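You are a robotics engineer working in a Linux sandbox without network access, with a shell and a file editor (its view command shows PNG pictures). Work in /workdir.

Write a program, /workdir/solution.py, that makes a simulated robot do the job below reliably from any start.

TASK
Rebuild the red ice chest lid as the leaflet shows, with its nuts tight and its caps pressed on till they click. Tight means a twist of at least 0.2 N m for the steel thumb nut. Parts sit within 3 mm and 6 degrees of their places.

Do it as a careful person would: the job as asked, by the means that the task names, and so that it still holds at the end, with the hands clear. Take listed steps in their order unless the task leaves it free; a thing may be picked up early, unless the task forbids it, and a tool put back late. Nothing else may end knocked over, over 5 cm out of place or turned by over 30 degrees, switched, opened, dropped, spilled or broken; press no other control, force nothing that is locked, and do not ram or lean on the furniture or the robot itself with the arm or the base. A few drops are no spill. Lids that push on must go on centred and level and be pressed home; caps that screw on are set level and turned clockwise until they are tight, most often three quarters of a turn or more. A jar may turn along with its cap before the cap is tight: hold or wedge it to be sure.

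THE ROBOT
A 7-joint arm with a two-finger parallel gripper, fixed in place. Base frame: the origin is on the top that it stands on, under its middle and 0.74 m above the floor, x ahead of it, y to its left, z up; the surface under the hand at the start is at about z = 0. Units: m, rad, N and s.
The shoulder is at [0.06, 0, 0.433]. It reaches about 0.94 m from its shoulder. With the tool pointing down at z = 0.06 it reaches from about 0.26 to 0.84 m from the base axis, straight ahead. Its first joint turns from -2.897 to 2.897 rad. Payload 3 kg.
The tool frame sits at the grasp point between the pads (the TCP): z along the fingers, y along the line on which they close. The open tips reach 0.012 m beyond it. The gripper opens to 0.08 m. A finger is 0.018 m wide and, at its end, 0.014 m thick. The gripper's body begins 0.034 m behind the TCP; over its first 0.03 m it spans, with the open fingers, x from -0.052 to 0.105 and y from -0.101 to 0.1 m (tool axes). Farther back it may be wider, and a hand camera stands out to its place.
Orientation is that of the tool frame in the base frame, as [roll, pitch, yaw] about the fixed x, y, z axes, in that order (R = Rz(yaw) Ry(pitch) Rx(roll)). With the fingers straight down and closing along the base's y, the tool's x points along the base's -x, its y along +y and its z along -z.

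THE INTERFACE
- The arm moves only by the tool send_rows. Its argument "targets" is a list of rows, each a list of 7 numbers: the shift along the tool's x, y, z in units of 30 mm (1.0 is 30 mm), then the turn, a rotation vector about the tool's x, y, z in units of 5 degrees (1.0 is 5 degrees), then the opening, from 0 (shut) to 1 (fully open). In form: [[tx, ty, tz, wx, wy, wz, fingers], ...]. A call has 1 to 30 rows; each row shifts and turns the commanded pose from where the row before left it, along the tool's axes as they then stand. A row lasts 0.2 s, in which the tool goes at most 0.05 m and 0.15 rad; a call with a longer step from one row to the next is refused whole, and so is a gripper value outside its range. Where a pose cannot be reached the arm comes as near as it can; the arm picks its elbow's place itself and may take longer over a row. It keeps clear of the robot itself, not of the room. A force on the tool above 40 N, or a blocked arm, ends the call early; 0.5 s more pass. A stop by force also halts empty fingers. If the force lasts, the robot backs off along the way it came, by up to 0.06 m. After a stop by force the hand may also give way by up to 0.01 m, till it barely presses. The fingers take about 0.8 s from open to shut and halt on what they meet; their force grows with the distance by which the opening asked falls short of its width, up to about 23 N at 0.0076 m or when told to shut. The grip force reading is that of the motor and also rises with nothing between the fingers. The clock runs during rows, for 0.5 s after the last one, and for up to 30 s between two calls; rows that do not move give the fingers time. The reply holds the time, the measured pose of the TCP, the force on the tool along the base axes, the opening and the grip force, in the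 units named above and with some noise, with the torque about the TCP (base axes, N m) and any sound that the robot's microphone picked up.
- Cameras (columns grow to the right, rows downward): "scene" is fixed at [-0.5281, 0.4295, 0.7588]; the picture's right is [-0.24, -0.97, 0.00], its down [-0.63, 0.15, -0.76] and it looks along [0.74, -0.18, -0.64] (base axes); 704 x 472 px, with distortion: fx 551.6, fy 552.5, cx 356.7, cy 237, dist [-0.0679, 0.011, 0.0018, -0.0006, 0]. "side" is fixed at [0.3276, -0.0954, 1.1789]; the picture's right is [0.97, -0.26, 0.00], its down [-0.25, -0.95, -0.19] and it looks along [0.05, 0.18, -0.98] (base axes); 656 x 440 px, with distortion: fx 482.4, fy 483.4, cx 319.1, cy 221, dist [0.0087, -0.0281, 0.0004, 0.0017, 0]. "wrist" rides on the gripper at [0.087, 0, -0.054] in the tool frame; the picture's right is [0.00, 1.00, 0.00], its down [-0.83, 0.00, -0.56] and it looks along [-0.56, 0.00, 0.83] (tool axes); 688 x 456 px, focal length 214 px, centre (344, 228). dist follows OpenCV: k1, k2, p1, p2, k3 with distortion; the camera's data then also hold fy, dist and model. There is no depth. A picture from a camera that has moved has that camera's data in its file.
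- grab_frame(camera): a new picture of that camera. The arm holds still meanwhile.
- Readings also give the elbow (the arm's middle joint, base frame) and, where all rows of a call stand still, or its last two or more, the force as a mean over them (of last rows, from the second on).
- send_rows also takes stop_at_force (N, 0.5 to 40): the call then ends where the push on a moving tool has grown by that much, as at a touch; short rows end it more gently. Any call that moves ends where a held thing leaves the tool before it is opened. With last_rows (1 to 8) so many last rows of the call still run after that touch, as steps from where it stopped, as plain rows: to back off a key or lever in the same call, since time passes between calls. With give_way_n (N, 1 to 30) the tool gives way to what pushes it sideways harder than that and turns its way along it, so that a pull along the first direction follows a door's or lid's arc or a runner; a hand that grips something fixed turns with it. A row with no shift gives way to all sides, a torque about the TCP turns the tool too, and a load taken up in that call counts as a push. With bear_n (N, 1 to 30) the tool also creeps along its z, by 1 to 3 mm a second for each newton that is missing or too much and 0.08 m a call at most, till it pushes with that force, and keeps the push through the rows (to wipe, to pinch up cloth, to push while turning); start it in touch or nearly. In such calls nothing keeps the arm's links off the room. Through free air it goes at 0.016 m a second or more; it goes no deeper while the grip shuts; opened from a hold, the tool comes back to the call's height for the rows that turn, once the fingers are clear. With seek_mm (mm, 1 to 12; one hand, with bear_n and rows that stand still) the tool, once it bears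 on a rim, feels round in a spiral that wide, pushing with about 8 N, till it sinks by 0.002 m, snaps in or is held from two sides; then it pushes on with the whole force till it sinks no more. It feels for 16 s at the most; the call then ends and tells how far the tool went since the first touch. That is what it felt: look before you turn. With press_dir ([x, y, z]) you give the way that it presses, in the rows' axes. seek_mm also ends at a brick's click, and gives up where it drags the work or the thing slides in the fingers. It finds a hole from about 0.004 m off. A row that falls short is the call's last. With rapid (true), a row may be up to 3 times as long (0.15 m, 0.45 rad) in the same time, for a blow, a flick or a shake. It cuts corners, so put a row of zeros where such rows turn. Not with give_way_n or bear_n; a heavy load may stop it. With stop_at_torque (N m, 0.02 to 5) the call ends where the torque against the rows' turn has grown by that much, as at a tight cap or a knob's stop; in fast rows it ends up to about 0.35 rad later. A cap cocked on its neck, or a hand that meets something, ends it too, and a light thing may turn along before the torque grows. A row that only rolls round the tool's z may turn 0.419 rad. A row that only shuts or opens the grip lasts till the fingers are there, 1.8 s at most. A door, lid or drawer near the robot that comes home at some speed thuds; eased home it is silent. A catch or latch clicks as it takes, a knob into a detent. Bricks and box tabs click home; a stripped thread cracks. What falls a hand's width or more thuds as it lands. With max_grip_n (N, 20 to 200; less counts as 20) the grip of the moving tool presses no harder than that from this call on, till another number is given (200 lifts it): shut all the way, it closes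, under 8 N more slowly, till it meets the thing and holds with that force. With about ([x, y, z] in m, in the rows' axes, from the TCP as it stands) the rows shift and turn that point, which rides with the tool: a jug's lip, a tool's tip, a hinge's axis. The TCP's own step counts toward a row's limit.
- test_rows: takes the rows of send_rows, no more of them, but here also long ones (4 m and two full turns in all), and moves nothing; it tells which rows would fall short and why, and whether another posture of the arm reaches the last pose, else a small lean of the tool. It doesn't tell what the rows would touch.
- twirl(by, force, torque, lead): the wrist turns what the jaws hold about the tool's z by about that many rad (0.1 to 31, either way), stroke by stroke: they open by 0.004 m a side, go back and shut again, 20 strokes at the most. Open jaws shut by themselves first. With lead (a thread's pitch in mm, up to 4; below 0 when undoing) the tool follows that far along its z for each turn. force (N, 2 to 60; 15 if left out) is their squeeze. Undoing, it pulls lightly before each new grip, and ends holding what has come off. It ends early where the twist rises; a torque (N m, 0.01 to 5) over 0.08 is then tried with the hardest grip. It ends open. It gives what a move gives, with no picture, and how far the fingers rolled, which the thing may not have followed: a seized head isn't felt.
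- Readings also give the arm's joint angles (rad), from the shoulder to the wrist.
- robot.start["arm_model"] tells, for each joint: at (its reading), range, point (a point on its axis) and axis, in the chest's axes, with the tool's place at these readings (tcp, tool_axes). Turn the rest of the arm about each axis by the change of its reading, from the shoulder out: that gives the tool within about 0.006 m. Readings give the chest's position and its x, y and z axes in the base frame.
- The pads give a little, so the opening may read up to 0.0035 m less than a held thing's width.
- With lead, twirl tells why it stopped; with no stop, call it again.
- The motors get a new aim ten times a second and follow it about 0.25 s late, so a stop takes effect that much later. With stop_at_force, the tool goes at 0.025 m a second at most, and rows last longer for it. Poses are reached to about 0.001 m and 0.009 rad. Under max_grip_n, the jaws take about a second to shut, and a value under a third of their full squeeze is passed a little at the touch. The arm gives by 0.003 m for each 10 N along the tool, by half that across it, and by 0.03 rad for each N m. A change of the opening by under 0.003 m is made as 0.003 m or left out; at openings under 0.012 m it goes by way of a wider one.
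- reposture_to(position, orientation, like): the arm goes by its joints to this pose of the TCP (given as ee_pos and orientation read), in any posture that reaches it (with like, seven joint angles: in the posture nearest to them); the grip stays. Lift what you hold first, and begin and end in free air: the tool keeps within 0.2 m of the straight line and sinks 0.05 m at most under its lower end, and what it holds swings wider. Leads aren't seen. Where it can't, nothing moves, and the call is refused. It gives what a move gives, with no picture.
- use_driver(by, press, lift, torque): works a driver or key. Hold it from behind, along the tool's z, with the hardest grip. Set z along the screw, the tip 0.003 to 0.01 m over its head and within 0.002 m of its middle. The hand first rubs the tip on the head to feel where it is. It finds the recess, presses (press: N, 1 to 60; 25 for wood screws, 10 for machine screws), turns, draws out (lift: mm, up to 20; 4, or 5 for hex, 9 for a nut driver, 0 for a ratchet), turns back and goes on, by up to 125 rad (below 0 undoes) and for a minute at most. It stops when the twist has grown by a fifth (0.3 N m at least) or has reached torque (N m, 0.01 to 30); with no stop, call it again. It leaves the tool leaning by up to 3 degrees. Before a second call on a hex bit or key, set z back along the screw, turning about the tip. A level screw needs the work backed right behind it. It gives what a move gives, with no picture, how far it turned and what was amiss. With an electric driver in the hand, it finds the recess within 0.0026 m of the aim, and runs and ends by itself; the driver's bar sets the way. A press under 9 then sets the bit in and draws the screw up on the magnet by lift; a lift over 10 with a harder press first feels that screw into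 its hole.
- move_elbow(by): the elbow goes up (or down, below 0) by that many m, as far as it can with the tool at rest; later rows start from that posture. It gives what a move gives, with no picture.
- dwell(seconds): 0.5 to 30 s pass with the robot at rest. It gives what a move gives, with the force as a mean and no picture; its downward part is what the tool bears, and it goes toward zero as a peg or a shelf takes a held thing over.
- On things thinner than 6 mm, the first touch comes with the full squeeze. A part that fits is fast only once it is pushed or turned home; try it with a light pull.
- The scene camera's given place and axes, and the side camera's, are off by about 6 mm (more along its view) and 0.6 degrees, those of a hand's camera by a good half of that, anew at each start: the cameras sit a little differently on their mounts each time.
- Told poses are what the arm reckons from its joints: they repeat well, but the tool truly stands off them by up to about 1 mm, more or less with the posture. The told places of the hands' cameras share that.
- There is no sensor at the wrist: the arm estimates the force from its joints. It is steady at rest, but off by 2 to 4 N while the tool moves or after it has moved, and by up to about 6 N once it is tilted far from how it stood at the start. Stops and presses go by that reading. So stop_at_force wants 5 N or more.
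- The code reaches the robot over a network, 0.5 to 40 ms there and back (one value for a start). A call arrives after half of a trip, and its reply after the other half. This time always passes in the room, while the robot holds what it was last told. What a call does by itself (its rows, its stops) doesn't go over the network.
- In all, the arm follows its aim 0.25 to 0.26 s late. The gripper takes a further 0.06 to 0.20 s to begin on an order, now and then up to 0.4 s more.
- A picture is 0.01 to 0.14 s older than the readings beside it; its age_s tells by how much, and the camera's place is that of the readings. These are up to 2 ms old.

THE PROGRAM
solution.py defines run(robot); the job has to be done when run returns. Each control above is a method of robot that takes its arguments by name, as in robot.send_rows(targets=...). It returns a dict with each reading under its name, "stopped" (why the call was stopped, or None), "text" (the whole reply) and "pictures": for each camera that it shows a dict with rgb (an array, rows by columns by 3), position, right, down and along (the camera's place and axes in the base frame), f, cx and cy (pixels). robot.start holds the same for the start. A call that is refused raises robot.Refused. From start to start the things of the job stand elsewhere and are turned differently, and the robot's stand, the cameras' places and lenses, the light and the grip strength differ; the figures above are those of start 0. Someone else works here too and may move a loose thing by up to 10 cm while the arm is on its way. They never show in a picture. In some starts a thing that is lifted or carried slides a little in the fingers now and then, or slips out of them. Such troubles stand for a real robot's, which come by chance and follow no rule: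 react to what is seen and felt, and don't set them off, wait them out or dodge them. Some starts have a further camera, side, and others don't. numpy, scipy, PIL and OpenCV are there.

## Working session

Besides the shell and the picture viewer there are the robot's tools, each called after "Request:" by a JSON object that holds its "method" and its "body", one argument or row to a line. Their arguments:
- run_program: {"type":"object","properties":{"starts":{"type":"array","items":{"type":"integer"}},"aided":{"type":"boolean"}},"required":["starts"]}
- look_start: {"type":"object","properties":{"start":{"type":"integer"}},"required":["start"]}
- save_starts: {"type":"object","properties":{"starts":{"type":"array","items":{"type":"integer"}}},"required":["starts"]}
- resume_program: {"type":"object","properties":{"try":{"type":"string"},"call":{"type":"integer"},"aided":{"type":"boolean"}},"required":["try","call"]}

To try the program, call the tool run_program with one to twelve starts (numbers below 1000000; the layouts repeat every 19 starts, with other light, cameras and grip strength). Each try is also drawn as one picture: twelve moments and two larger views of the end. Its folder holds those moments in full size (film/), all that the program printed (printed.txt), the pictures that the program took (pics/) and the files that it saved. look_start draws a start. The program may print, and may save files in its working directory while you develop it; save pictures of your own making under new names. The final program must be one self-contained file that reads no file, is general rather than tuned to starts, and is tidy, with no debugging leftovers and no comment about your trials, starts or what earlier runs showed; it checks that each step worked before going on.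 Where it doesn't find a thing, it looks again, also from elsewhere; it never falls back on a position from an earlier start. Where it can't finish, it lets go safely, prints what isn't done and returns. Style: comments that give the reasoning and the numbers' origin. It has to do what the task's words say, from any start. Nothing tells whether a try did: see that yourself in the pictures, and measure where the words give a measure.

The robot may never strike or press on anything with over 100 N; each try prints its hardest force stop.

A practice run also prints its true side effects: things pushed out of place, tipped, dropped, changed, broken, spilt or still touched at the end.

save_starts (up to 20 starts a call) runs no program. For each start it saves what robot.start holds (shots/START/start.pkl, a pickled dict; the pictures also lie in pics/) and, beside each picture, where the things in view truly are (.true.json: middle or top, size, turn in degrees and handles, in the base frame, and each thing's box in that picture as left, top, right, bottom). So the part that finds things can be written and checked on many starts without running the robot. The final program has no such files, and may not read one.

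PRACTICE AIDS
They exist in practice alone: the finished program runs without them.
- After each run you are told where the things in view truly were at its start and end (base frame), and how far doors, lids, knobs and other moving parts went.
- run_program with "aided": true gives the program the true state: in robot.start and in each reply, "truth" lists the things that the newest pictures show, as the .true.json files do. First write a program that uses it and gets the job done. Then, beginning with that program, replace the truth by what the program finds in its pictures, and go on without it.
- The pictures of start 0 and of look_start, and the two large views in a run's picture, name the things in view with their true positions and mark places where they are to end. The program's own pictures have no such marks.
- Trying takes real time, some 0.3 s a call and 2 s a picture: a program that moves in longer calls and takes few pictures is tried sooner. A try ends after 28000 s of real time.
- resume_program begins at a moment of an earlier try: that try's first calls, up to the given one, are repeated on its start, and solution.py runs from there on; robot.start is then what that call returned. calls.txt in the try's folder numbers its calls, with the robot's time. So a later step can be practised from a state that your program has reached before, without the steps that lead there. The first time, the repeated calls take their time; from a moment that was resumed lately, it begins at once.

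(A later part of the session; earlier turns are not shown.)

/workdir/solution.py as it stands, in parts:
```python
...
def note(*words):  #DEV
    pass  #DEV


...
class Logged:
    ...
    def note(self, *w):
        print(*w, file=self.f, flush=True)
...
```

Request:
{"method": "resume_program", "body": {
  "try": "033_start174",
  "call": 735
}}

```text
start 174: the program ran to its end; ended at 1168 s after 122 calls; force stops 0; side effects: none; picture: runs/035_start174/film.png
truly, at the start (base frame, m): long foam block middle [0.361, 0.505, 0.015], turned 166.0 degrees; short foam block middle [-0.207, 0.418, 0.015], turned 98.0 degrees; short foam block middle [0.158, 0.445, 0.015], turned -108.0 degrees; long foam block middle [0.051, 0.436, 0.015], turned -43.0 degrees; lid liner middle [-0.283, 0.201, 0.016], turned 84.0 degrees; hinge leaf middle [0.333, 0.248, 0.006], turned 52.0 degrees; hinge leaf middle [0.46, 0.208, 0.006], turned 23.0 degrees; latch catch middle [0.247, 0.262, 0.008], turned -131.0 degrees; steel thumb nut middle [0.222, 0.079, 0.009], turned -166.0 degrees; steel thumb nut middle [0.316, 0.394, 0.009], turned 149.0 degrees; steel thumb nut middle [0.253, 0.35, 0.009], turned 161.0 degrees; press cap middle [0.187, 0.358, 0.009], turned 121.0 degrees; press cap middle [0.355, 0.163, 0.009], turned -69.0 degrees; press cap middle [0.278, 0.479, 0.009], turned -4.0 degrees; press cap middle [0.305, 0.072, 0.009], turned 111.0 degrees; lid leaflet middle [0.007, 0.596, 0.133], turned 0.0 degrees
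truly, at the end (base frame, m): long foam block middle [0.371, 0.542, 0.023], turned 76.0 degrees; short foam block middle [0.342, 0.427, 0.023], turned -104.0 degrees; short foam block middle [0.357, 0.485, 0.023], turned -104.0 degrees; long foam block middle [0.328, 0.37, 0.023], turned 76.0 degrees; lid liner middle [-0.283, 0.201, 0.016], turned 84.0 degrees; hinge leaf middle [0.411, 0.353, 0.032], turned -104.0 degrees; hinge leaf middle [0.452, 0.517, 0.032], turned -104.0 degrees; latch catch middle [0.264, 0.476, 0.034], turned -102.0 degrees; steel thumb nut middle [0.274, 0.474, 0.043], turned 77.0 degrees; steel thumb nut middle [0.403, 0.354, 0.043], turned 87.0 degrees; steel thumb nut middle [0.444, 0.519, 0.043], turned 115.0 degrees; press cap middle [0.187, 0.358, 0.009], turned 121.0 degrees; press cap middle [0.355, 0.163, 0.009], turned -69.0 degrees; press cap middle [0.399, 0.239, 0.009], turned -37.0 degrees; press cap middle [0.305, 0.072, 0.009], turned 111.0 degrees; lid shell middle [0.349, 0.456, 0.022], turned -104.0 degrees
The lid is rebuilt.
```

```bash
cd /workdir; cut -c1-230 runs/035_start174/log.txt | grep -v "grab_frame" | head -150 | awk 'NR<48 || NR>120' ; grep "#" runs/035_start174/log.txt | cut -c1-100 | tail -50 | tr '\n' '|'; cd dev; python3 final.py
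```

```text
1 t1057 send_rows [-0.1, 0.0, -55.0, -0.0, -0.0, 0.0, 0.0, 3] -> [0.3162, 0.4811, 0.1111] F [-1.2, 1.7, -5.1] T [0.09, -0.18, -0.01] op 0.0 21.0 
2 t1059 send_rows [0.0, 0.0, 0.0, 0.0, 0.0, 0.0, 80.0, 1] -> [0.316, 0.4811, 0.1108] F [-1.25, 1.65, -5.06] T [0.1, -0.18, -0.01] op 0.08 0.0 
# ===== nut cpu 2
3 t1061 reposture_to [0.413, 0.46, 0.155] -> [0.4129, 0.46, 0.1553] F [0.7, 0.9, -3.4] T [-0.14, 0.0, 0.03] op 0.08 0.0 q [0.92, 0.55, -0.01, 2.09, 0.02, 0.5, -2.23] 
5 t1066 reposture_to [0.374, 0.462, 0.164] -> [0.3739, 0.4611, 0.1638] F [-0.2, 0.8, -2.8] T [-0.05, -0.02, 0.08] op 0.08 0.1 q [0.98, 0.48, -0.0, 2.18, 0.01, 0.47, 0.96] 
# follow 0.19 41 [6.27 2.96] 0.01331170669227817
# follow 0.47 103 [6.64 8.49] 2.680677846500106
7 t1068 reposture_to [0.351, 0.436, 0.216] -> [0.3509, 0.4361, 0.2159] F [-1.2, 0.7, -3.0] T [-0.01, -0.34, 0.01] op 0.08 0.0 q [0.96, 0.29, 0.02, 2.32, -0.0, 0.53, 0.46] 
9 t1071 reposture_to [0.421, 0.416, 0.216] -> [0.421, 0.4163, 0.2158] F [-2.3, 0.7, -1.1] T [0.06, -0.41, 0.15] op 0.08 0.0 q [0.81, 0.35, 0.04, 2.22, -0.04, 0.57, -1.21] 
# follow 1.0 402 [  9.18 -44.26] 2.720721643479815
11 t1076 send_rows [0.0, 0.0, 0.0, 0.0, 0.0, 0.0, 32.0, 1] -> [0.4209, 0.4163, 0.2158] F [-2.28, 0.69, -1.2] T [0.06, -0.41, 0.17] op 0.0325 0.2 
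12 t1078 reposture_to [0.275, 0.474, 0.111] -> [0.2754, 0.473, 0.1109] F [1.1, 0.4, -0.7] T [-0.04, -0.05, -0.04] op 0.0325 0.0 q [1.11, 0.55, 0.02, 2.28, -0.04, 0.3, -1.02] 
13 t1081 send_rows [-0.0, 0.0, 38.0, -0.0, -0.0, -0.0, 32.0, 2] 15 -> [0.2749, 0.4731, 0.0727] F [-0.8, -0.4, -1.4] T [0.13, -0.12, 0.19] op 0.0325 0.1 
14 t1081 send_rows [-0.0, 0.0, -2.3, -0.0, -0.0, -0.0, 32.0, 1] -> [0.2747, 0.4735, 0.0753] F [-1.8, -0.6, -2.9] T [0.2, -0.07, 0.17] op 0.0325 0.1 
15 t1082 send_rows [0.0, 0.0, 0.0, 0.0, 0.0, 0.0, 12.0, 1] -> [0.2747, 0.4735, 0.0752] F [-1.79, -0.55, -2.97] T [0.19, -0.08, 0.17] op 0.0124 0.2 
16 t1083 send_rows [-0.0, 0.0, 0.0, -0.0, -0.0, -0.0, 12.0, 1] -> [0.2747, 0.4735, 0.0753] F [-1.8, -0.52, -2.99] T [0.19, -0.07, 0.17] op 0.0124 0.0 
17 t1085 send_rows [-0.0, 0.0, 15.0, -0.0, -0.0, -0.0, 12.0, 8] 11 -> [0.2748, 0.474, 0.0666] F [-2.0, 0.8, 0.2] T [0.0, -0.31, 0.14] op 0.0124 0.0 <<stopped in row 8: the force on the tool changed by as much as was asked; the com
# pressed [-0.01  0.36  2.6 ]
18 t1087 send_rows [-0.0, 0.0, 8.4, -0.0, -0.0, -0.0, 12.0, 5] 15.4 -> [0.2749, 0.4741, 0.0667] F [-1.3, 1.7, -2.1] T [0.05, -0.2, 0.27] op 0.0124 0.1 <<stopped in row 5: the force on the tool changed by as much as was asked; the 
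# pressed [0.09 0.46 2.7 ]
19 t1088 send_rows [-0.0, 0.0, -8.3, -0.0, -0.0, -0.0, 12.0, 2] -> [0.2747, 0.4734, 0.0747] F [-1.4, 0.6, -3.5] T [-0.07, -0.26, 0.13] op 0.0124 0.0 
20 t1088 send_rows [0.0, 0.0, 0.0, 0.0, 0.0, 0.0, 32.0, 1] -> [0.2747, 0.4734, 0.0747] F [-1.48, 0.53, -3.83] T [-0.06, -0.27, 0.13] op 0.0325 0.0 
21 t1090 send_rows [-0.0, 0.0, 14.3, -0.0, -0.0, -0.0, 32.0, 3] 10 -> [0.2746, 0.4737, 0.0598] F [-2.3, 1.5, -0.2] T [0.03, -0.39, 0.15] op 0.0325 0.1 
22 test_rows [0.0, 0.0, 0.0, -0.0, -0.0, -70.0, 32.0, 4] every row is in reach
23 test_rows [-0.0, 0.0, 0.0, -0.0, -0.0, 70.0, 32.0, 4] every row is in reach
# room -70.0 70.0
24 t1090 send_rows [0.0, 0.0, 0.0, 0.0, 0.0, 0.0, 32.0, 1] -> [0.2746, 0.4737, 0.06] F [-2.32, 1.48, -0.23] T [0.03, -0.39, 0.15] op 0.0325 0.0 
25 t1092 send_rows [-0.0, 0.0, 4.0, -0.0, -0.0, -70.0, 32.0, 5] -> [0.275, 0.474, 0.0562] F [-0.5, 0.7, -3.5] T [0.06, -0.15, 0.2] op 0.0325 0.2 
26 t1093 send_rows [0.0, 0.0, 0.0, 0.0, 0.0, 0.0, 0.0, 1] 200 -> [0.275, 0.4739, 0.0561] F [-1.4, 0.44, -2.84] T [0.11, -0.27, 0.12] op 0.0237 27.2 
27 t1096 send_rows [0.0, 0.0, 0.0, -0.0, 0.0, 140.0, 0.0, 7] 0.3 -> [0.2746, 0.4741, 0.0557] F [-0.9, -0.8, -1.2] T [0.14, -0.03, 0.03] op 0.0237 27.4 
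# turns 4.39 0
28 t1097 send_rows [0.0, 0.0, 0.0, 0.0, 0.0, 0.0, 32.0, 1] -> [0.275, 0.4738, 0.0562] F [-1.75, 0.61, -2.81] T [0.0, -0.36, -0.03] op 0.0316 0.1 
29 t1099 send_rows [0.0, 0.0, 0.4, -0.0, -0.0, -140.0, 32.0, 8] -> [0.2749, 0.4733, 0.0554] F [0.0, -0.7, -1.0] T [0.2, -0.3, 0.03] op 0.0316 0.1 
30 t1100 send_rows [0.0, 0.0, 0.0, 0.0, 0.0, 0.0, 0.0, 1] 200 -> [0.2748, 0.4734, 0.0554] F [0.02, 0.5, -1.27] T [0.07, -0.23, 0.04] op 0.0241 27.4 
31 t1102 send_rows [0.0, -0.0, 0.0, 0.0, -0.0, 140.0, 0.0, 7] 0.3 -> [0.2747, 0.4732, 0.055] F [-0.9, 1.2, -1.3] T [0.18, -0.18, 0.05] op 0.0241 27.2 
# turns 4.78 0
32 t1103 send_rows [0.0, 0.0, 0.0, 0.0, 0.0, 0.0, 32.0, 1] -> [0.2748, 0.4729, 0.0559] F [-0.65, 0.65, -2.27] T [0.11, -0.12, -0.04] op 0.0323 0.1 
33 t1105 send_rows [-0.0, 0.0, 0.3, 0.0, 0.0, -140.0, 32.0, 8] -> [0.2745, 0.4738, 0.0553] F [-0.8, -0.4, -2.8] T [0.16, -0.14, 0.08] op 0.0323 0.2 
34 t1106 send_rows [0.0, 0.0, 0.0, 0.0, 0.0, 0.0, 0.0, 1] 200 -> [0.2747, 0.4736, 0.0555] F [-0.04, -0.85, -1.53] T [0.25, -0.21, 0.17] op 0.024 26.8 
35 t1108 send_rows [0.0, 0.0, 0.0, 0.0, -0.0, 140.0, 0.0, 7] 0.3 -> [0.2748, 0.4737, 0.0551] F [-1.0, 1.3, -2.7] T [0.08, -0.15, -0.13] op 0.024 26.3 
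# turns 5.17 0
36 t1109 send_rows [0.0, 0.0, 0.0, 0.0, 0.0, 0.0, 32.0, 1] -> [0.2747, 0.4733, 0.056] F [-1.14, 1.58, -1.82] T [-0.11, -0.08, -0.05] op 0.0319 0.0 
37 t1111 send_rows [-0.0, 0.0, 0.0, 0.0, 0.0, -140.0, 32.0, 8] -> [0.2742, 0.4731, 0.0557] F [0.3, -0.5, -0.2] T [0.05, -0.16, 0.17] op 0.0319 0.0 
38 t1113 send_rows [0.0, 0.0, 0.0, 0.0, 0.0, 0.0, 0.0, 1] 200 -> [0.2742, 0.4735, 0.0556] F [-1.96, -0.21, -1.58] T [0.23, -0.24, 0.13] op 0.0237 26.8 
39 t1114 send_rows [-0.0, -0.0, 0.0, -0.0, -0.0, 84.0, 0.0, 4] 0.3 -> [0.2754, 0.4737, 0.0555] F [-0.3, 0.5, -1.1] T [0.23, -0.18, -0.02] op 0.0237 26.8 
40 t1115 send_rows [0.0, 0.0, 0.0, 0.0, 0.0, 10.0, 0.0, 1] 0.3 -> [0.2747, 0.4737, 0.0556] F [1.9, -1.3, -1.3] T [0.13, 0.09, 0.0] op 0.0237 26.9 
# turned 0.92 22 0.1651434062703952
# pressed [ 0.09 -0.15  0.9 ]
110 t1156 send_rows [0.4, -0.1, -10.1, 0.0, 0.0, -0.0, 12.0, 2] -> [0.2746, 0.474, 0.0745] F [-2.1, 0.7, -1.9] T [0.19, -0.37, 0.0] op 0.0118 0.0 
111 t1157 send_rows [0.0, 0.0, 0.0, 0.0, 0.0, 0.0, 32.0, 1] -> [0.2746, 0.474, 0.0745] F [-2.09, 0.73, -1.85] T [0.2, -0.37, 0.0] op 0.0318 0.0 
112 t1158 send_rows [-0.0, 0.4, -35.7, 0.3, 0.4, 0.0, 32.0, 2] -> [0.2743, 0.4741, 0.1105] F [-2.0, 0.3, -3.7] T [0.09, -0.3, 0.22] op 0.0318 0.0 
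113 t1159 send_rows [0.0, 0.0, 0.0, 0.0, 0.0, 0.0, 80.0, 1] -> [0.2742, 0.4741, 0.1103] F [-1.99, 0.23, -3.63] T [0.1, -0.3, 0.23] op 0.08 0.0 
114 t1161 reposture_to [0.362, 0.447, 0.155] -> [0.3623, 0.4475, 0.1547] F [-2.9, 2.3, -2.0] T [-0.02, -0.39, 0.09] op 0.08 0.1 q [0.93, 0.48, 0.04, 2.24, -0.04, 0.43, -1.62] 
116 t1166 reposture_to [0.33, 0.468, 0.164] -> [0.3292, 0.4679, 0.164] F [-2.6, 1.0, -2.0] T [0.05, -0.39, -0.07] op 0.08 0.0 q [1.06, 0.45, -0.01, 2.24, 0.0, 0.45, 1.57] 
# follow 1.0 215 [ 0.69 -0.15] -0.06699798295993346
118 t1167 send_rows [0.0, 0.0, 0.0, 0.0, 0.0, 0.0, 80.0, 1] -> [0.3292, 0.4679, 0.1639] F [-2.5, 0.93, -2.08] T [0.05, -0.37, -0.07] op 0.08 0.1 
119 t1168 reposture_to [0.377, 0.44, 0.287] -> [0.3762, 0.4402, 0.2871] F [-1.1, 1.7, -3.8] T [-0.06, -0.28, -0.02] op 0.08 0.0 q [0.98, 0.18, -0.03, 2.24, 0.0, 0.72, 1.47] 
# ===== nut cpu 2|# follow 0.19 41 [6.27 2.96] 0.01331170669227817|# follow 0.47 103 [6.64 8.49] 2.680677846500106|# follow 1.0 402 [  9.18 -44.26] 2.720721643479815|# pressed [-0.01  0.36  2.6 ]|# pressed [0.09 0.46 2.7 ]|# room -70.0 70.0|# turns 4.39 0|# turns 4.78 0|# turns 5.17 0|# turned 0.92 22 0.1651434062703952|# turned 0.94 33 0.16080854154250865|# turned 1.0 32 0.018078115326097755|# turned 1.0 32 -0.01132915325950932|# turned 1.0 33 0.013598858509132068|# turned 1.0 31 0.09062351336122244|# turns 5.56 0|# turned 0.98 40 -0.03138790143719642|# turned 0.98 41 -0.02835418103929976|# turned 0.98 41 -0.021656854855729057|# turned 0.93 38 -0.0101392951710665|# turned 0.98 39 -0.07631989420937314|# turned 1.0 23 -0.09819415686838555|# turned 1.0 21 -0.09623471914262272|# turned 0.95 19 -0.10251182623823077|# turned 0.95 21 -0.15587096618986426|# turned 0.94 30 -0.13474133893800658|# turns 5.83 1|# turned 0.98 39 -0.36514997563554646|#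 turns 5.86 2|# turned 0.98 40 -0.4344289333560607|# turned 0.93 40 -0.4123206885445258|# turned 0.95 40 -0.4318558063854469|# turned 0.98 41 -0.4369255673781084|# turns 5.97 3|# turned 0.98 40 -0.3903213958648725|# turned 0.93 40 -0.39786015640583344|# turned 0.95 40 -0.39785028231870406|# turned 0.98 41 -0.3841982007265185|# turned 0.98 39 -4.63481541944915|# turns 6.1 0|# pressed [ 0.09 -0.15  0.9 ]|# follow 1.0 215 [ 0.69 -0.15] -0.06699798295993346|2956 lines; longest 125 ; over 125: 0
```

```bash
cd /workdir; python3 -c "import solution"; grep -c "note(\|pickle\|open(" solution.py; tail -14 solution.py; md5sum solution.py
```

```text
0


def run(robot):
    job = Job(robot)
    try:
        job.rebuild()
    except SETBACKS as trouble:
        print(f"Stopped, because {trouble}. Not done: {', '.join(job.undone()) or 'the last check'}.")
    else:
        print("The lid is rebuilt.")
    try:
        job.finish()
    except SETBACKS as trouble:
        print(f"The hand could not withdraw: {trouble}.")
06c5bc00f6b9dba9dcda26ec7561281a  solution.py
```

Request:
{"method": "run_program", "body": {
  "starts": [183,184,185,186,187,188,189,191,193,197]
}}

```text
start 183: the program ran to its end; ended at 1885 s after 1165 calls; force stops 2, the hardest at 43 N; side effects: none; picture: runs/036_start183/film.png
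truly, at the start (base frame, m): long foam block middle [0.544, 0.468, 0.015], turned 91.0 degrees; short foam block middle [0.139, 0.43, 0.015], turned -45.0 degrees; short foam block middle [0.329, 0.418, 0.015], turned 146.0 degrees; long foam block middle [0.228, 0.433, 0.015], turned -168.0 degrees; lid liner middle [-0.083, 0.332, 0.016], turned 95.0 degrees; hinge leaf middle [0.64, 0.32, 0.006], turned 66.0 degrees; hinge leaf middle [0.425, 0.168, 0.006], turned 152.0 degrees; latch catch middle [0.48, 0.343, 0.008], turned -91.0 degrees; steel thumb nut middle [0.429, 0.404, 0.009], turned -169.0 degrees; steel thumb nut middle [0.637, 0.407, 0.009], turned -113.0 degrees; steel thumb nut middle [0.402, 0.005, 0.009], turned -154.0 degrees; press cap middle [0.569, 0.344, 0.009], turned -59.0 degrees; press cap middle [0.441, 0.235, 0.009], turned -175.0 degrees; press cap middle [0.179, 0.121, 0.009], turned -9.0 degrees; press cap middle [0.509, 0.18, 0.009], turned -36.0 degrees; lid shell middle [0.21, 0.26, 0.022], turned 0.0 degrees
truly, at the end (base frame, m): long foam block middle [0.122, 0.259, 0.023], turned 1.0 degrees; short foam block middle [0.239, 0.26, 0.023], turned 1.0 degrees; short foam block middle [0.181, 0.259, 0.023], turned -179.0 degrees; long foam block middle [0.298, 0.261, 0.023], turned -179.0 degrees; lid liner middle [0.21, 0.259, 0.042], turned 1.0 degrees; hinge leaf middle [0.124, 0.344, 0.032], turned 1.0 degrees; hinge leaf middle [0.294, 0.346, 0.032], turned 1.0 degrees; latch catch middle [0.211, 0.171, 0.034], turned 1.0 degrees; steel thumb nut middle [0.124, 0.335, 0.043], turned -164.0 degrees; steel thumb nut middle [0.211, 0.183, 0.043], turned -18.0 degrees; steel thumb nut middle [0.294, 0.338, 0.043],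 turned -133.0 degrees; press cap middle [0.569, 0.344, 0.009], turned -59.0 degrees; press cap middle [-0.001, 0.409, 0.009], turned -117.0 degrees; press cap middle [0.361, 0.08, 0.009], turned 21.0 degrees; press cap middle [0.509, 0.18, 0.009], turned -36.0 degrees; lid shell middle [0.21, 0.26, 0.022], turned 1.0 degrees
the fingers lost the nut; trying again
a move with the cap was stopped: out of reach; trying again
a move with the cap was stopped: out of reach; trying again
a move with the cap was stopped: out of reach; trying again
a move with the cap was stopped: out of reach; trying again
a move with the cap was stopped: out of reach; trying again
a move with the cap was stopped: out of reach; trying again
a move with the cap was stopped: out of reach; trying again
a move with the cap was stopped: out of reach; trying again
a move with the cap was stopped: out of reach; trying again
a move with the cap was stopped: out of reach; trying again
Stopped, because a move with the cap was stopped: out of reach. Not done: cap, cap, cap, cap.

start 184: the program ran to its end; ended at 1232 s after 818 calls; force stops 0; side effects: none; picture: runs/036_start184/film.png
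truly, at the start (base frame, m): long foam block middle [0.641, -0.026, 0.015], turned 32.0 degrees; short foam block middle [0.462, 0.126, 0.015], turned 53.0 degrees; short foam block middle [0.721, -0.103, 0.015], turned 37.0 degrees; long foam block middle [0.547, 0.065, 0.015], turned 33.0 degrees; lid liner middle [0.248, 0.122, 0.016], turned 48.0 degrees; hinge leaf middle [0.401, -0.351, 0.006], turned -130.0 degrees; hinge leaf middle [0.87, -0.058, 0.006], turned 58.0 degrees; latch catch middle [0.819, -0.291, 0.008], turned -160.0 degrees; steel thumb nut middle [0.788, -0.154, 0.009], turned -129.0 degrees; steel thumb nut middle [0.559, -0.269, 0.009], turned 23.0 degrees; steel thumb nut middle [0.678, -0.286, 0.009], turned -33.0 degrees; press cap middle [0.48, -0.319, 0.009], turned 49.0 degrees; press cap middle [0.525, -0.351, 0.009], turned 81.0 degrees; press cap middle [0.673, -0.218, 0.009], turned 131.0 degrees; press cap middle [0.599, -0.204, 0.009], turned -134.0 degrees; lid shell middle [0.438, -0.071, 0.022], turned -45.0 degrees
truly, at the end (base frame, m): long foam block middle [0.501, -0.132, 0.023], turned 135.0 degrees; short foam block middle [0.418, -0.048, 0.023], turned 135.0 degrees; short foam block middle [0.46, -0.089, 0.023], turned 135.0 degrees; long foam block middle [0.376, -0.007, 0.023], turned 136.0 degrees; lid liner middle [0.439, -0.069, 0.042], turned 135.0 degrees; hinge leaf middle [0.439, 0.051, 0.032], turned -44.0 degrees; hinge leaf middle [0.56, -0.069, 0.032], turned -45.0 degrees; latch catch middle [0.377, -0.132, 0.033], turned -44.0 degrees; steel thumb nut middle [0.384, -0.124, 0.043], turned -178.0 degrees; steel thumb nut middle [0.433, 0.045, 0.043], turned 18.0 degrees; steel thumb nut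 middle [0.553, -0.075, 0.043], turned -46.0 degrees; press cap middle [0.325, -0.001, 0.039], turned -178.0 degrees; press cap middle [0.37, 0.044, 0.039], turned 127.0 degrees; press cap middle [0.552, -0.138, 0.039], turned 132.0 degrees; press cap middle [0.507, -0.183, 0.039], turned -131.0 degrees; lid shell middle [0.438, -0.069, 0.022], turned -45.0 degrees
the short foam is not where it was seen; trying again
The lid is rebuilt.

start 185: the program ran to its end; ended at 1139 s after 720 calls; force stops 0; side effects: none; picture: runs/036_start185/film.png
truly, at the start (base frame, m): long foam block middle [0.644, -0.196, 0.015], turned -143.0 degrees; short foam block middle [0.451, 0.134, 0.015], turned 44.0 degrees; short foam block middle [0.705, -0.393, 0.015], turned -10.0 degrees; long foam block middle [0.593, 0.019, 0.015], turned 58.0 degrees; lid liner middle [0.276, 0.185, 0.016], turned 44.0 degrees; hinge leaf middle [0.85, -0.132, 0.006], turned -108.0 degrees; hinge leaf middle [0.793, -0.209, 0.006], turned -31.0 degrees; latch catch middle [0.66, -0.082, 0.008], turned -134.0 degrees; steel thumb nut middle [0.571, -0.266, 0.009], turned 62.0 degrees; steel thumb nut middle [0.394, -0.35, 0.009], turned -163.0 degrees; steel thumb nut middle [0.728, -0.309, 0.009], turned -31.0 degrees; press cap middle [0.582, -0.426, 0.009], turned -94.0 degrees; press cap middle [0.432, -0.25, 0.009], turned 170.0 degrees; press cap middle [0.345, -0.374, 0.009], turned 109.0 degrees; press cap middle [0.703, -0.133, 0.009], turned -96.0 degrees; lid leaflet middle [0.664, 0.18, 0.133], turned -45.0 degrees
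truly, at the end (base frame, m): long foam block middle [0.377, -0.006, 0.023], turned -46.0 degrees; short foam block middle [0.419, -0.049, 0.023], turned 134.0 degrees; short foam block middle [0.459, -0.092, 0.023], turned 134.0 degrees; long foam block middle [0.499, -0.135, 0.023], turned 134.0 degrees; lid liner middle [0.439, -0.071, 0.042], turned 134.0 degrees; hinge leaf middle [0.558, -0.073, 0.032], turned -46.0 degrees; hinge leaf middle [0.442, 0.049, 0.032], turned -46.0 degrees; latch catch middle [0.374, -0.131, 0.033], turned -47.0 degrees; steel thumb nut middle [0.553, -0.079, 0.043], turned 37.0 degrees; steel thumb nut middle [0.435, 0.044, 0.043], turned -127.0 degrees; steel thumb nut middle [0.383, -0.124, 0.043], turned -53.0 degrees; press cap middle [0.372, 0.044, 0.039], turned -51.0 degrees; press cap middle [0.505, -0.186, 0.039], turned -176.0 degrees; press cap middle [0.326, 0.0, 0.039], turned -101.0 degrees; press cap middle [0.551, -0.142, 0.039], turned -97.0 degrees; lid shell middle [0.438, -0.071, 0.022], turned -46.0 degrees
the long foam slipped out of the fingers; trying again
the short foam is not where it was seen; trying again
the fingers did not get down to the short foam; trying again
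the nut slipped out of the fingers; trying again
The lid is rebuilt.

start 186: the program ran to its end; ended at 1107 s after 687 calls; force stops 0; side effects: none; picture: runs/036_start186/film.png
truly, at the start (base frame, m): long foam block middle [0.611, -0.031, 0.015], turned 44.0 degrees; short foam block middle [0.436, 0.14, 0.015], turned 36.0 degrees; short foam block middle [0.879, -0.098, 0.015], turned -174.0 degrees; long foam block middle [0.529, 0.087, 0.015], turned 51.0 degrees; lid liner middle [0.264, 0.145, 0.016], turned 37.0 degrees; hinge leaf middle [0.624, -0.232, 0.006], turned -82.0 degrees; hinge leaf middle [0.728, -0.284, 0.006], turned -37.0 degrees; latch catch middle [0.675, -0.123, 0.008], turned -68.0 degrees; steel thumb nut middle [0.558, -0.27, 0.009], turned 0.0 degrees; steel thumb nut middle [0.435, -0.359, 0.009], turned 109.0 degrees; steel thumb nut middle [0.597, -0.31, 0.009], turned -45.0 degrees; press cap middle [0.512, -0.413, 0.009], turned -53.0 degrees; press cap middle [0.773, -0.2, 0.009], turned 17.0 degrees; press cap middle [0.856, -0.187, 0.009], turned -100.0 degrees; press cap middle [0.766, -0.152, 0.009], turned 34.0 degrees; lid shell middle [0.438, -0.071, 0.022], turned -45.0 degrees
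truly, at the end (base frame, m): long foam block middle [0.375, -0.009, 0.023], turned -45.0 degrees; short foam block middle [0.417, -0.051, 0.023], turned -45.0 degrees; short foam block middle [0.459, -0.092, 0.023], turned 135.0 degrees; long foam block middle [0.5, -0.135, 0.023], turned 135.0 degrees; lid liner middle [0.437, -0.071, 0.042], turned 135.0 degrees; hinge leaf middle [0.439, 0.049, 0.032], turned -46.0 degrees; hinge leaf middle [0.559, -0.071, 0.032], turned -45.0 degrees; latch catch middle [0.375, -0.134, 0.034], turned -45.0 degrees; steel thumb nut middle [0.433, 0.043, 0.043], turned 13.0 degrees; steel thumb nut middle [0.552, -0.077, 0.043], turned 116.0 degrees; steel thumb nut middle [0.383, -0.125, 0.043], turned -49.0 degrees; press cap middle [0.324, -0.002, 0.039], turned 86.0 degrees; press cap middle [0.37, 0.043, 0.04], turned 47.0 degrees; press cap middle [0.551, -0.14, 0.039], turned -100.0 degrees; press cap middle [0.506, -0.185, 0.039], turned 18.0 degrees; lid shell middle [0.438, -0.071, 0.022], turned -45.0 degrees
the fingers closed to 0 mm on the nut; trying again
The lid is rebuilt.

start 187: the program ran to its end; ended at 1610 s after 1006 calls; force stops 2, the hardest at 40 N; side effects: none; picture: runs/036_start187/film.png
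truly, at the start (base frame, m): long foam block middle [0.423, 0.382, 0.015], turned -95.0 degrees; short foam block middle [0.06, 0.411, 0.015], turned 119.0 degrees; short foam block middle [0.358, 0.449, 0.015], turned 80.0 degrees; long foam block middle [0.249, 0.439, 0.015], turned 72.0 degrees; lid liner middle [-0.069, 0.315, 0.016], turned 89.0 degrees; hinge leaf middle [0.581, 0.137, 0.006], turned 111.0 degrees; hinge leaf middle [0.598, 0.307, 0.006], turned 177.0 degrees; latch catch middle [0.525, 0.508, 0.008], turned -93.0 degrees; steel thumb nut middle [0.424, 0.123, 0.009], turned -37.0 degrees; steel thumb nut middle [0.59, 0.205, 0.009], turned 78.0 degrees; steel thumb nut middle [0.454, 0.317, 0.009], turned 8.0 degrees; press cap middle [0.411, 0.29, 0.009], turned -177.0 degrees; press cap middle [0.526, 0.34, 0.009], turned -37.0 degrees; press cap middle [0.648, 0.374, 0.009], turned -23.0 degrees; press cap middle [0.427, 0.24, 0.009], turned 111.0 degrees
truly, at the end (base frame, m): long foam block middle [0.122, 0.262, 0.023], turned 179.0 degrees; short foam block middle [0.181, 0.26, 0.023], turned 179.0 degrees; short foam block middle [0.239, 0.26, 0.023], turned -1.0 degrees; long foam block middle [0.298, 0.259, 0.023], turned 179.0 degrees; lid liner middle [0.209, 0.26, 0.042], turned -1.0 degrees; hinge leaf middle [0.298, 0.343, 0.032], turned -1.0 degrees; hinge leaf middle [0.128, 0.347, 0.032], turned -1.0 degrees; latch catch middle [0.208, 0.173, 0.034], turned -1.0 degrees; steel thumb nut middle [0.209, 0.183, 0.043], turned -35.0 degrees; steel thumb nut middle [0.127, 0.339, 0.043], turned 119.0 degrees; steel thumb nut middle [0.297, 0.335, 0.043], turned 0.0 degrees; press cap middle [0.34, 0.29, 0.04], turned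 148.0 degrees; press cap middle [0.338, 0.225, 0.039], turned -37.0 degrees; press cap middle [0.081, 0.231, 0.039], turned -140.0 degrees; press cap middle [0.082, 0.295, 0.039], turned 155.0 degrees; lid shell middle [0.21, 0.26, 0.022], turned -1.0 degrees
the nut is not where it was seen; trying again
the arm was stopped on its way: stopped in row 4: the held thing left the tool; the commanded pose is now the measured one; trying again
The lid is rebuilt.

start 188: the program ran to its end; ended at 1596 s after 1128 calls; force stops 0; side effects: none; picture: runs/036_start188/film.png
truly, at the start (base frame, m): long foam block middle [0.439, -0.49, 0.015], turned -31.0 degrees; short foam block middle [0.423, -0.178, 0.015], turned -1.0 degrees; short foam block middle [0.112, -0.568, 0.015], turned -55.0 degrees; long foam block middle [0.44, -0.371, 0.015], turned -9.0 degrees; lid liner middle [0.293, -0.025, 0.016], turned 0.0 degrees; hinge leaf middle [0.065, -0.368, 0.006], turned -161.0 degrees; hinge leaf middle [0.195, -0.723, 0.006], turned 123.0 degrees; latch catch middle [0.306, -0.535, 0.008], turned 108.0 degrees; steel thumb nut middle [0.54, -0.545, 0.009], turned -131.0 degrees; steel thumb nut middle [0.526, -0.664, 0.009], turned 66.0 degrees; steel thumb nut middle [-0.011, -0.402, 0.009], turned -29.0 degrees; press cap middle [0.396, -0.686, 0.009], turned -70.0 degrees; press cap middle [0.086, -0.302, 0.009], turned -107.0 degrees; press cap middle [0.465, -0.63, 0.009], turned -105.0 degrees; press cap middle [0.418, -0.639, 0.009], turned 142.0 degrees; lid leaflet middle [0.594, -0.288, 0.133], turned -90.0 degrees
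truly, at the end (base frame, m): long foam block middle [0.262, -0.222, 0.023], turned -91.0 degrees; short foam block middle [0.26, -0.34, 0.023], turned 89.0 degrees; short foam block middle [0.262, -0.281, 0.023], turned 89.0 degrees; long foam block middle [0.259, -0.399, 0.023], turned 89.0 degrees; lid liner middle [0.26, -0.311, 0.042], turned -91.0 degrees; hinge leaf middle [0.347, -0.228, 0.032], turned -92.0 degrees; hinge leaf middle [0.343, -0.398, 0.032], turned -91.0 degrees; latch catch middle [0.172, -0.307, 0.033], turned -92.0 degrees; steel thumb nut middle [0.183, -0.308, 0.043], turned -167.0 degrees; steel thumb nut middle [0.335, -0.397, 0.043], turned 46.0 degrees; steel thumb nut middle [0.339, -0.227, 0.043], turned 3.0 degrees; press cap middle [0.225, -0.438, 0.039], turned -71.0 degrees; press cap middle [0.289, -0.44, 0.039], turned -77.0 degrees; press cap middle [0.295, -0.182, 0.039], turned -91.0 degrees; press cap middle [0.231, -0.18, 0.039], turned -85.0 degrees; lid shell middle [0.26, -0.31, 0.022], turned -91.0 degrees
the latch slipped out of the fingers; trying again
the nut slipped out of the fingers; trying again
the fingers lost the nut; trying again
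The lid is rebuilt.

start 189: the program ran to its end; ended at 3506 s after 1971 calls; force stops 1, the hardest at 40 N; side effects: none; picture: runs/036_start189/film.png
truly, at the start (base frame, m): long foam block middle [0.422, -0.345, 0.015], turned -25.0 degrees; short foam block middle [0.442, -0.085, 0.015], turned -88.0 degrees; short foam block middle [0.331, -0.572, 0.015], turned 25.0 degrees; long foam block middle [0.433, -0.18, 0.015], turned 10.0 degrees; lid liner middle [0.299, 0.016, 0.016], turned -5.0 degrees; hinge leaf middle [0.425, -0.662, 0.006], turned -167.0 degrees; hinge leaf middle [0.197, -0.481, 0.006], turned -171.0 degrees; latch catch middle [0.08, -0.523, 0.008], turned -128.0 degrees; steel thumb nut middle [0.442, -0.589, 0.009], turned -158.0 degrees; steel thumb nut middle [0.367, -0.488, 0.009], turned 9.0 degrees; steel thumb nut middle [0.156, -0.546, 0.009], turned -149.0 degrees; press cap middle [0.094, -0.378, 0.009], turned 60.0 degrees; press cap middle [0.085, -0.225, 0.009], turned -4.0 degrees; press cap middle [0.544, -0.514, 0.009], turned 69.0 degrees; press cap middle [0.206, -0.623, 0.009], turned -80.0 degrees; lid leaflet middle [0.591, -0.255, 0.133], turned -90.0 degrees
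truly, at the end (base frame, m): long foam block middle [0.261, -0.171, 0.023], turned 89.0 degrees; short foam block middle [0.259, -0.29, 0.023], turned -91.0 degrees; short foam block middle [0.26, -0.231, 0.023], turned -91.0 degrees; long foam block middle [0.258, -0.349, 0.023], turned -90.0 degrees; lid liner middle [0.26, -0.26, 0.042], turned -91.0 degrees; hinge leaf middle [0.344, -0.346, 0.032], turned -91.0 degrees; hinge leaf middle [0.347, -0.177, 0.032], turned -91.0 degrees; latch catch middle [0.172, -0.258, 0.034], turned -92.0 degrees; steel thumb nut middle [0.183, -0.259, 0.043], turned -123.0 degrees; steel thumb nut middle [0.338, -0.176, 0.043], turned 14.0 degrees; steel thumb nut middle [0.336, -0.346, 0.043], turned -140.0 degrees; press cap middle [0.226, -0.389, 0.039], turned 74.0 degrees; press cap middle [0.23, -0.131, 0.039], turned 41.0 degrees; press cap middle [0.294, -0.132, 0.039], turned 173.0 degrees; press cap middle [0.335, -0.419, 0.009], turned -84.0 degrees; lid shell middle [0.26, -0.26, 0.022], turned -91.0 degrees
the arm was stopped on its way: stopped in row 5: the held thing left the tool; the commanded pose is now the measured one; trying again
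the arm was stopped on its way: stopped in row 6: the held thing left the tool; the commanded pose is now the measured one; trying again
no cap can be reached; trying again
no cap can be reached; trying again
no cap can be reached; trying again
no cap can be reached; trying again
Stopped, because no cap can be reached. Not done: cap.

start 191: the program ran to its end; ended at 1071 s after 635 calls; force stops 0; side effects: none; picture: runs/036_start191/film.png
truly, at the start (base frame, m): long foam block middle [0.297, -0.432, 0.015], turned 104.0 degrees; short foam block middle [0.562, -0.426, 0.015], turned 52.0 degrees; short foam block middle [0.089, -0.339, 0.015], turned 168.0 degrees; long foam block middle [0.44, -0.455, 0.015], turned -100.0 degrees; lid liner middle [0.665, -0.207, 0.016], turned -82.0 degrees; hinge leaf middle [0.168, -0.351, 0.006], turned -118.0 degrees; hinge leaf middle [0.202, -0.432, 0.006], turned -23.0 degrees; latch catch middle [0.123, -0.461, 0.008], turned 94.0 degrees; steel thumb nut middle [0.024, -0.517, 0.009], turned -73.0 degrees; steel thumb nut middle [0.153, -0.176, 0.009], turned 125.0 degrees; steel thumb nut middle [0.172, -0.065, 0.009], turned 107.0 degrees; press cap middle [0.239, -0.001, 0.009], turned -6.0 degrees; press cap middle [0.238, -0.115, 0.009], turned -51.0 degrees; press cap middle [0.139, -0.251, 0.009], turned -85.0 degrees; press cap middle [-0.037, -0.28, 0.009], turned -124.0 degrees; lid shell middle [0.39, -0.26, 0.022], turned 180.0 degrees
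truly, at the end (base frame, m): long foam block middle [0.478, -0.262, 0.023], turned 178.0 degrees; short foam block middle [0.42, -0.26, 0.023], turned -2.0 degrees; short foam block middle [0.361, -0.259, 0.023], turned 179.0 degrees; long foam block middle [0.302, -0.257, 0.023], turned 179.0 degrees; lid liner middle [0.39, -0.26, 0.042], turned -1.0 degrees; hinge leaf middle [0.473, -0.347, 0.032], turned 179.0 degrees; hinge leaf middle [0.303, -0.343, 0.032], turned 179.0 degrees; latch catch middle [0.391, -0.172, 0.034], turned 179.0 degrees; steel thumb nut middle [0.473, -0.339, 0.043], turned -34.0 degrees; steel thumb nut middle [0.303, -0.335, 0.043], turned -125.0 degrees; steel thumb nut middle [0.392, -0.183, 0.043], turned 97.0 degrees; press cap middle [0.26, -0.289, 0.039], turned 173.0 degrees; press cap middle [0.262, -0.225, 0.039], turned -8.0 degrees; press cap middle [0.518, -0.295, 0.039], turned 49.0 degrees; press cap middle [0.52, -0.231, 0.039], turned -50.0 degrees; lid shell middle [0.39, -0.26, 0.022], turned 179.0 degrees
The lid is rebuilt.

start 193: the program ran to its end; ended at 1643 s after 1087 calls; force stops 0; side effects: none; picture: runs/036_start193/film.png
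truly, at the start (base frame, m): long foam block middle [0.361, 0.505, 0.015], turned 166.0 degrees; short foam block middle [-0.207, 0.418, 0.015], turned 98.0 degrees; short foam block middle [0.158, 0.445, 0.015], turned -108.0 degrees; long foam block middle [0.051, 0.436, 0.015], turned -43.0 degrees; lid liner middle [-0.284, 0.2, 0.016], turned 84.0 degrees; hinge leaf middle [0.333, 0.248, 0.006], turned 52.0 degrees; hinge leaf middle [0.46, 0.208, 0.006], turned 23.0 degrees; latch catch middle [0.247, 0.262, 0.008], turned -131.0 degrees; steel thumb nut middle [0.222, 0.079, 0.009], turned -166.0 degrees; steel thumb nut middle [0.316, 0.394, 0.009], turned 149.0 degrees; steel thumb nut middle [0.252, 0.35, 0.009], turned 161.0 degrees; press cap middle [0.187, 0.358, 0.009], turned 121.0 degrees; press cap middle [0.355, 0.164, 0.009], turned -69.0 degrees; press cap middle [0.278, 0.479, 0.009], turned -4.0 degrees; press cap middle [0.304, 0.072, 0.009], turned 111.0 degrees
truly, at the end (base frame, m): long foam block middle [0.408, 0.107, 0.023], turned 78.0 degrees; short foam block middle [0.419, 0.165, 0.023], turned -102.0 degrees; short foam block middle [0.43, 0.222, 0.023], turned 78.0 degrees; long foam block middle [0.443, 0.28, 0.023], turned -102.0 degrees; lid liner middle [-0.284, 0.2, 0.016], turned 84.0 degrees; hinge leaf middle [0.491, 0.093, 0.032], turned -102.0 degrees; hinge leaf middle [0.526, 0.258, 0.032], turned -103.0 degrees; latch catch middle [0.339, 0.21, 0.034], turned -102.0 degrees; steel thumb nut middle [0.349, 0.208, 0.043], turned 64.0 degrees; steel thumb nut middle [0.517, 0.261, 0.043], turned 75.0 degrees; steel thumb nut middle [0.483, 0.094, 0.043], turned 91.0 degrees; press cap middle [0.187, 0.358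, 0.009], turned 121.0 degrees; press cap middle [0.37, -0.013, 0.009], turned -99.0 degrees; press cap middle [0.278, 0.479, 0.009], turned -4.0 degrees; press cap middle [0.369, -0.073, 0.009], turned -10.0 degrees; lid shell middle [0.424, 0.193, 0.022], turned -102.0 degrees
no liner can be reached; trying again
no liner can be reached; trying again
no liner can be reached; trying again
no liner can be reached; trying again
no liner can be reached; trying again
no liner can be reached; trying again
no liner can be reached; trying again
no liner can be reached; trying again
no liner can be reached; trying again
no liner can be reached; trying again
Stopped, because no liner can be reached. Not done: liner, cap, cap, cap, cap, the lid back in its nest.

start 197: the program ran to its end; ended at 1427 s after 943 calls; force stops 0; side effects: none; picture: runs/036_start197/film.png
truly, at the start (base frame, m): long foam block middle [0.429, -0.098, 0.015], turned -88.0 degrees; short foam block middle [0.43, 0.183, 0.015], turned 94.0 degrees; short foam block middle [0.417, -0.174, 0.015], turned 147.0 degrees; long foam block middle [0.422, 0.036, 0.015], turned -104.0 degrees; lid liner middle [0.223, 0.264, 0.016], turned -10.0 degrees; hinge leaf middle [0.169, -0.215, 0.006], turned 123.0 degrees; hinge leaf middle [0.311, -0.405, 0.006], turned -64.0 degrees; latch catch middle [0.521, -0.285, 0.008], turned -37.0 degrees; steel thumb nut middle [0.192, -0.42, 0.009], turned 42.0 degrees; steel thumb nut middle [0.186, -0.337, 0.009], turned 124.0 degrees; steel thumb nut middle [0.386, -0.379, 0.009], turned 69.0 degrees; press cap middle [0.251, -0.191, 0.009], turned 177.0 degrees; press cap middle [0.206, -0.278, 0.009], turned -97.0 degrees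; press cap middle [0.286, -0.327, 0.009], turned -63.0 degrees; press cap middle [-0.011, -0.143, 0.009], turned -1.0 degrees; lid leaflet middle [0.592, -0.01, 0.133], turned -90.0 degrees
truly, at the end (base frame, m): long foam block middle [0.26, -0.097, 0.023], turned -90.0 degrees; short foam block middle [0.26, -0.038, 0.023], turned 90.0 degrees; short foam block middle [0.26, 0.021, 0.023], turned 90.0 degrees; long foam block middle [0.259, 0.08, 0.023], turned -90.0 degrees; lid liner middle [0.259, -0.008, 0.042], turned -90.0 degrees; hinge leaf middle [0.346, -0.094, 0.032], turned -89.0 degrees; hinge leaf middle [0.345, 0.076, 0.032], turned -90.0 degrees; latch catch middle [0.173, -0.01, 0.034], turned -90.0 degrees; steel thumb nut middle [0.337, -0.094, 0.043], turned 85.0 degrees; steel thumb nut middle [0.183, -0.009, 0.043], turned -148.0 degrees; steel thumb nut middle [0.337, 0.076, 0.043], turned 109.0 degrees; press cap middle [0.229, -0.138, 0.039], turned 110.0 degrees; press cap middle [0.228, 0.12, 0.039], turned -21.0 degrees; press cap middle [0.292, 0.12, 0.039], turned 27.0 degrees; press cap middle [0.293, -0.138, 0.039], turned 74.0 degrees; lid shell middle [0.26, -0.009, 0.022], turned -90.0 degrees
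the arm was stopped on its way: stopped in row 4: the held thing left the tool; the commanded pose is now the measured one; trying again
the fingers closed to 0 mm on the nut; trying again
the arm was stopped on its way: stopped in row 11: the held thing left the tool; the commanded pose is now the measured one; trying again
The lid is rebuilt.
```

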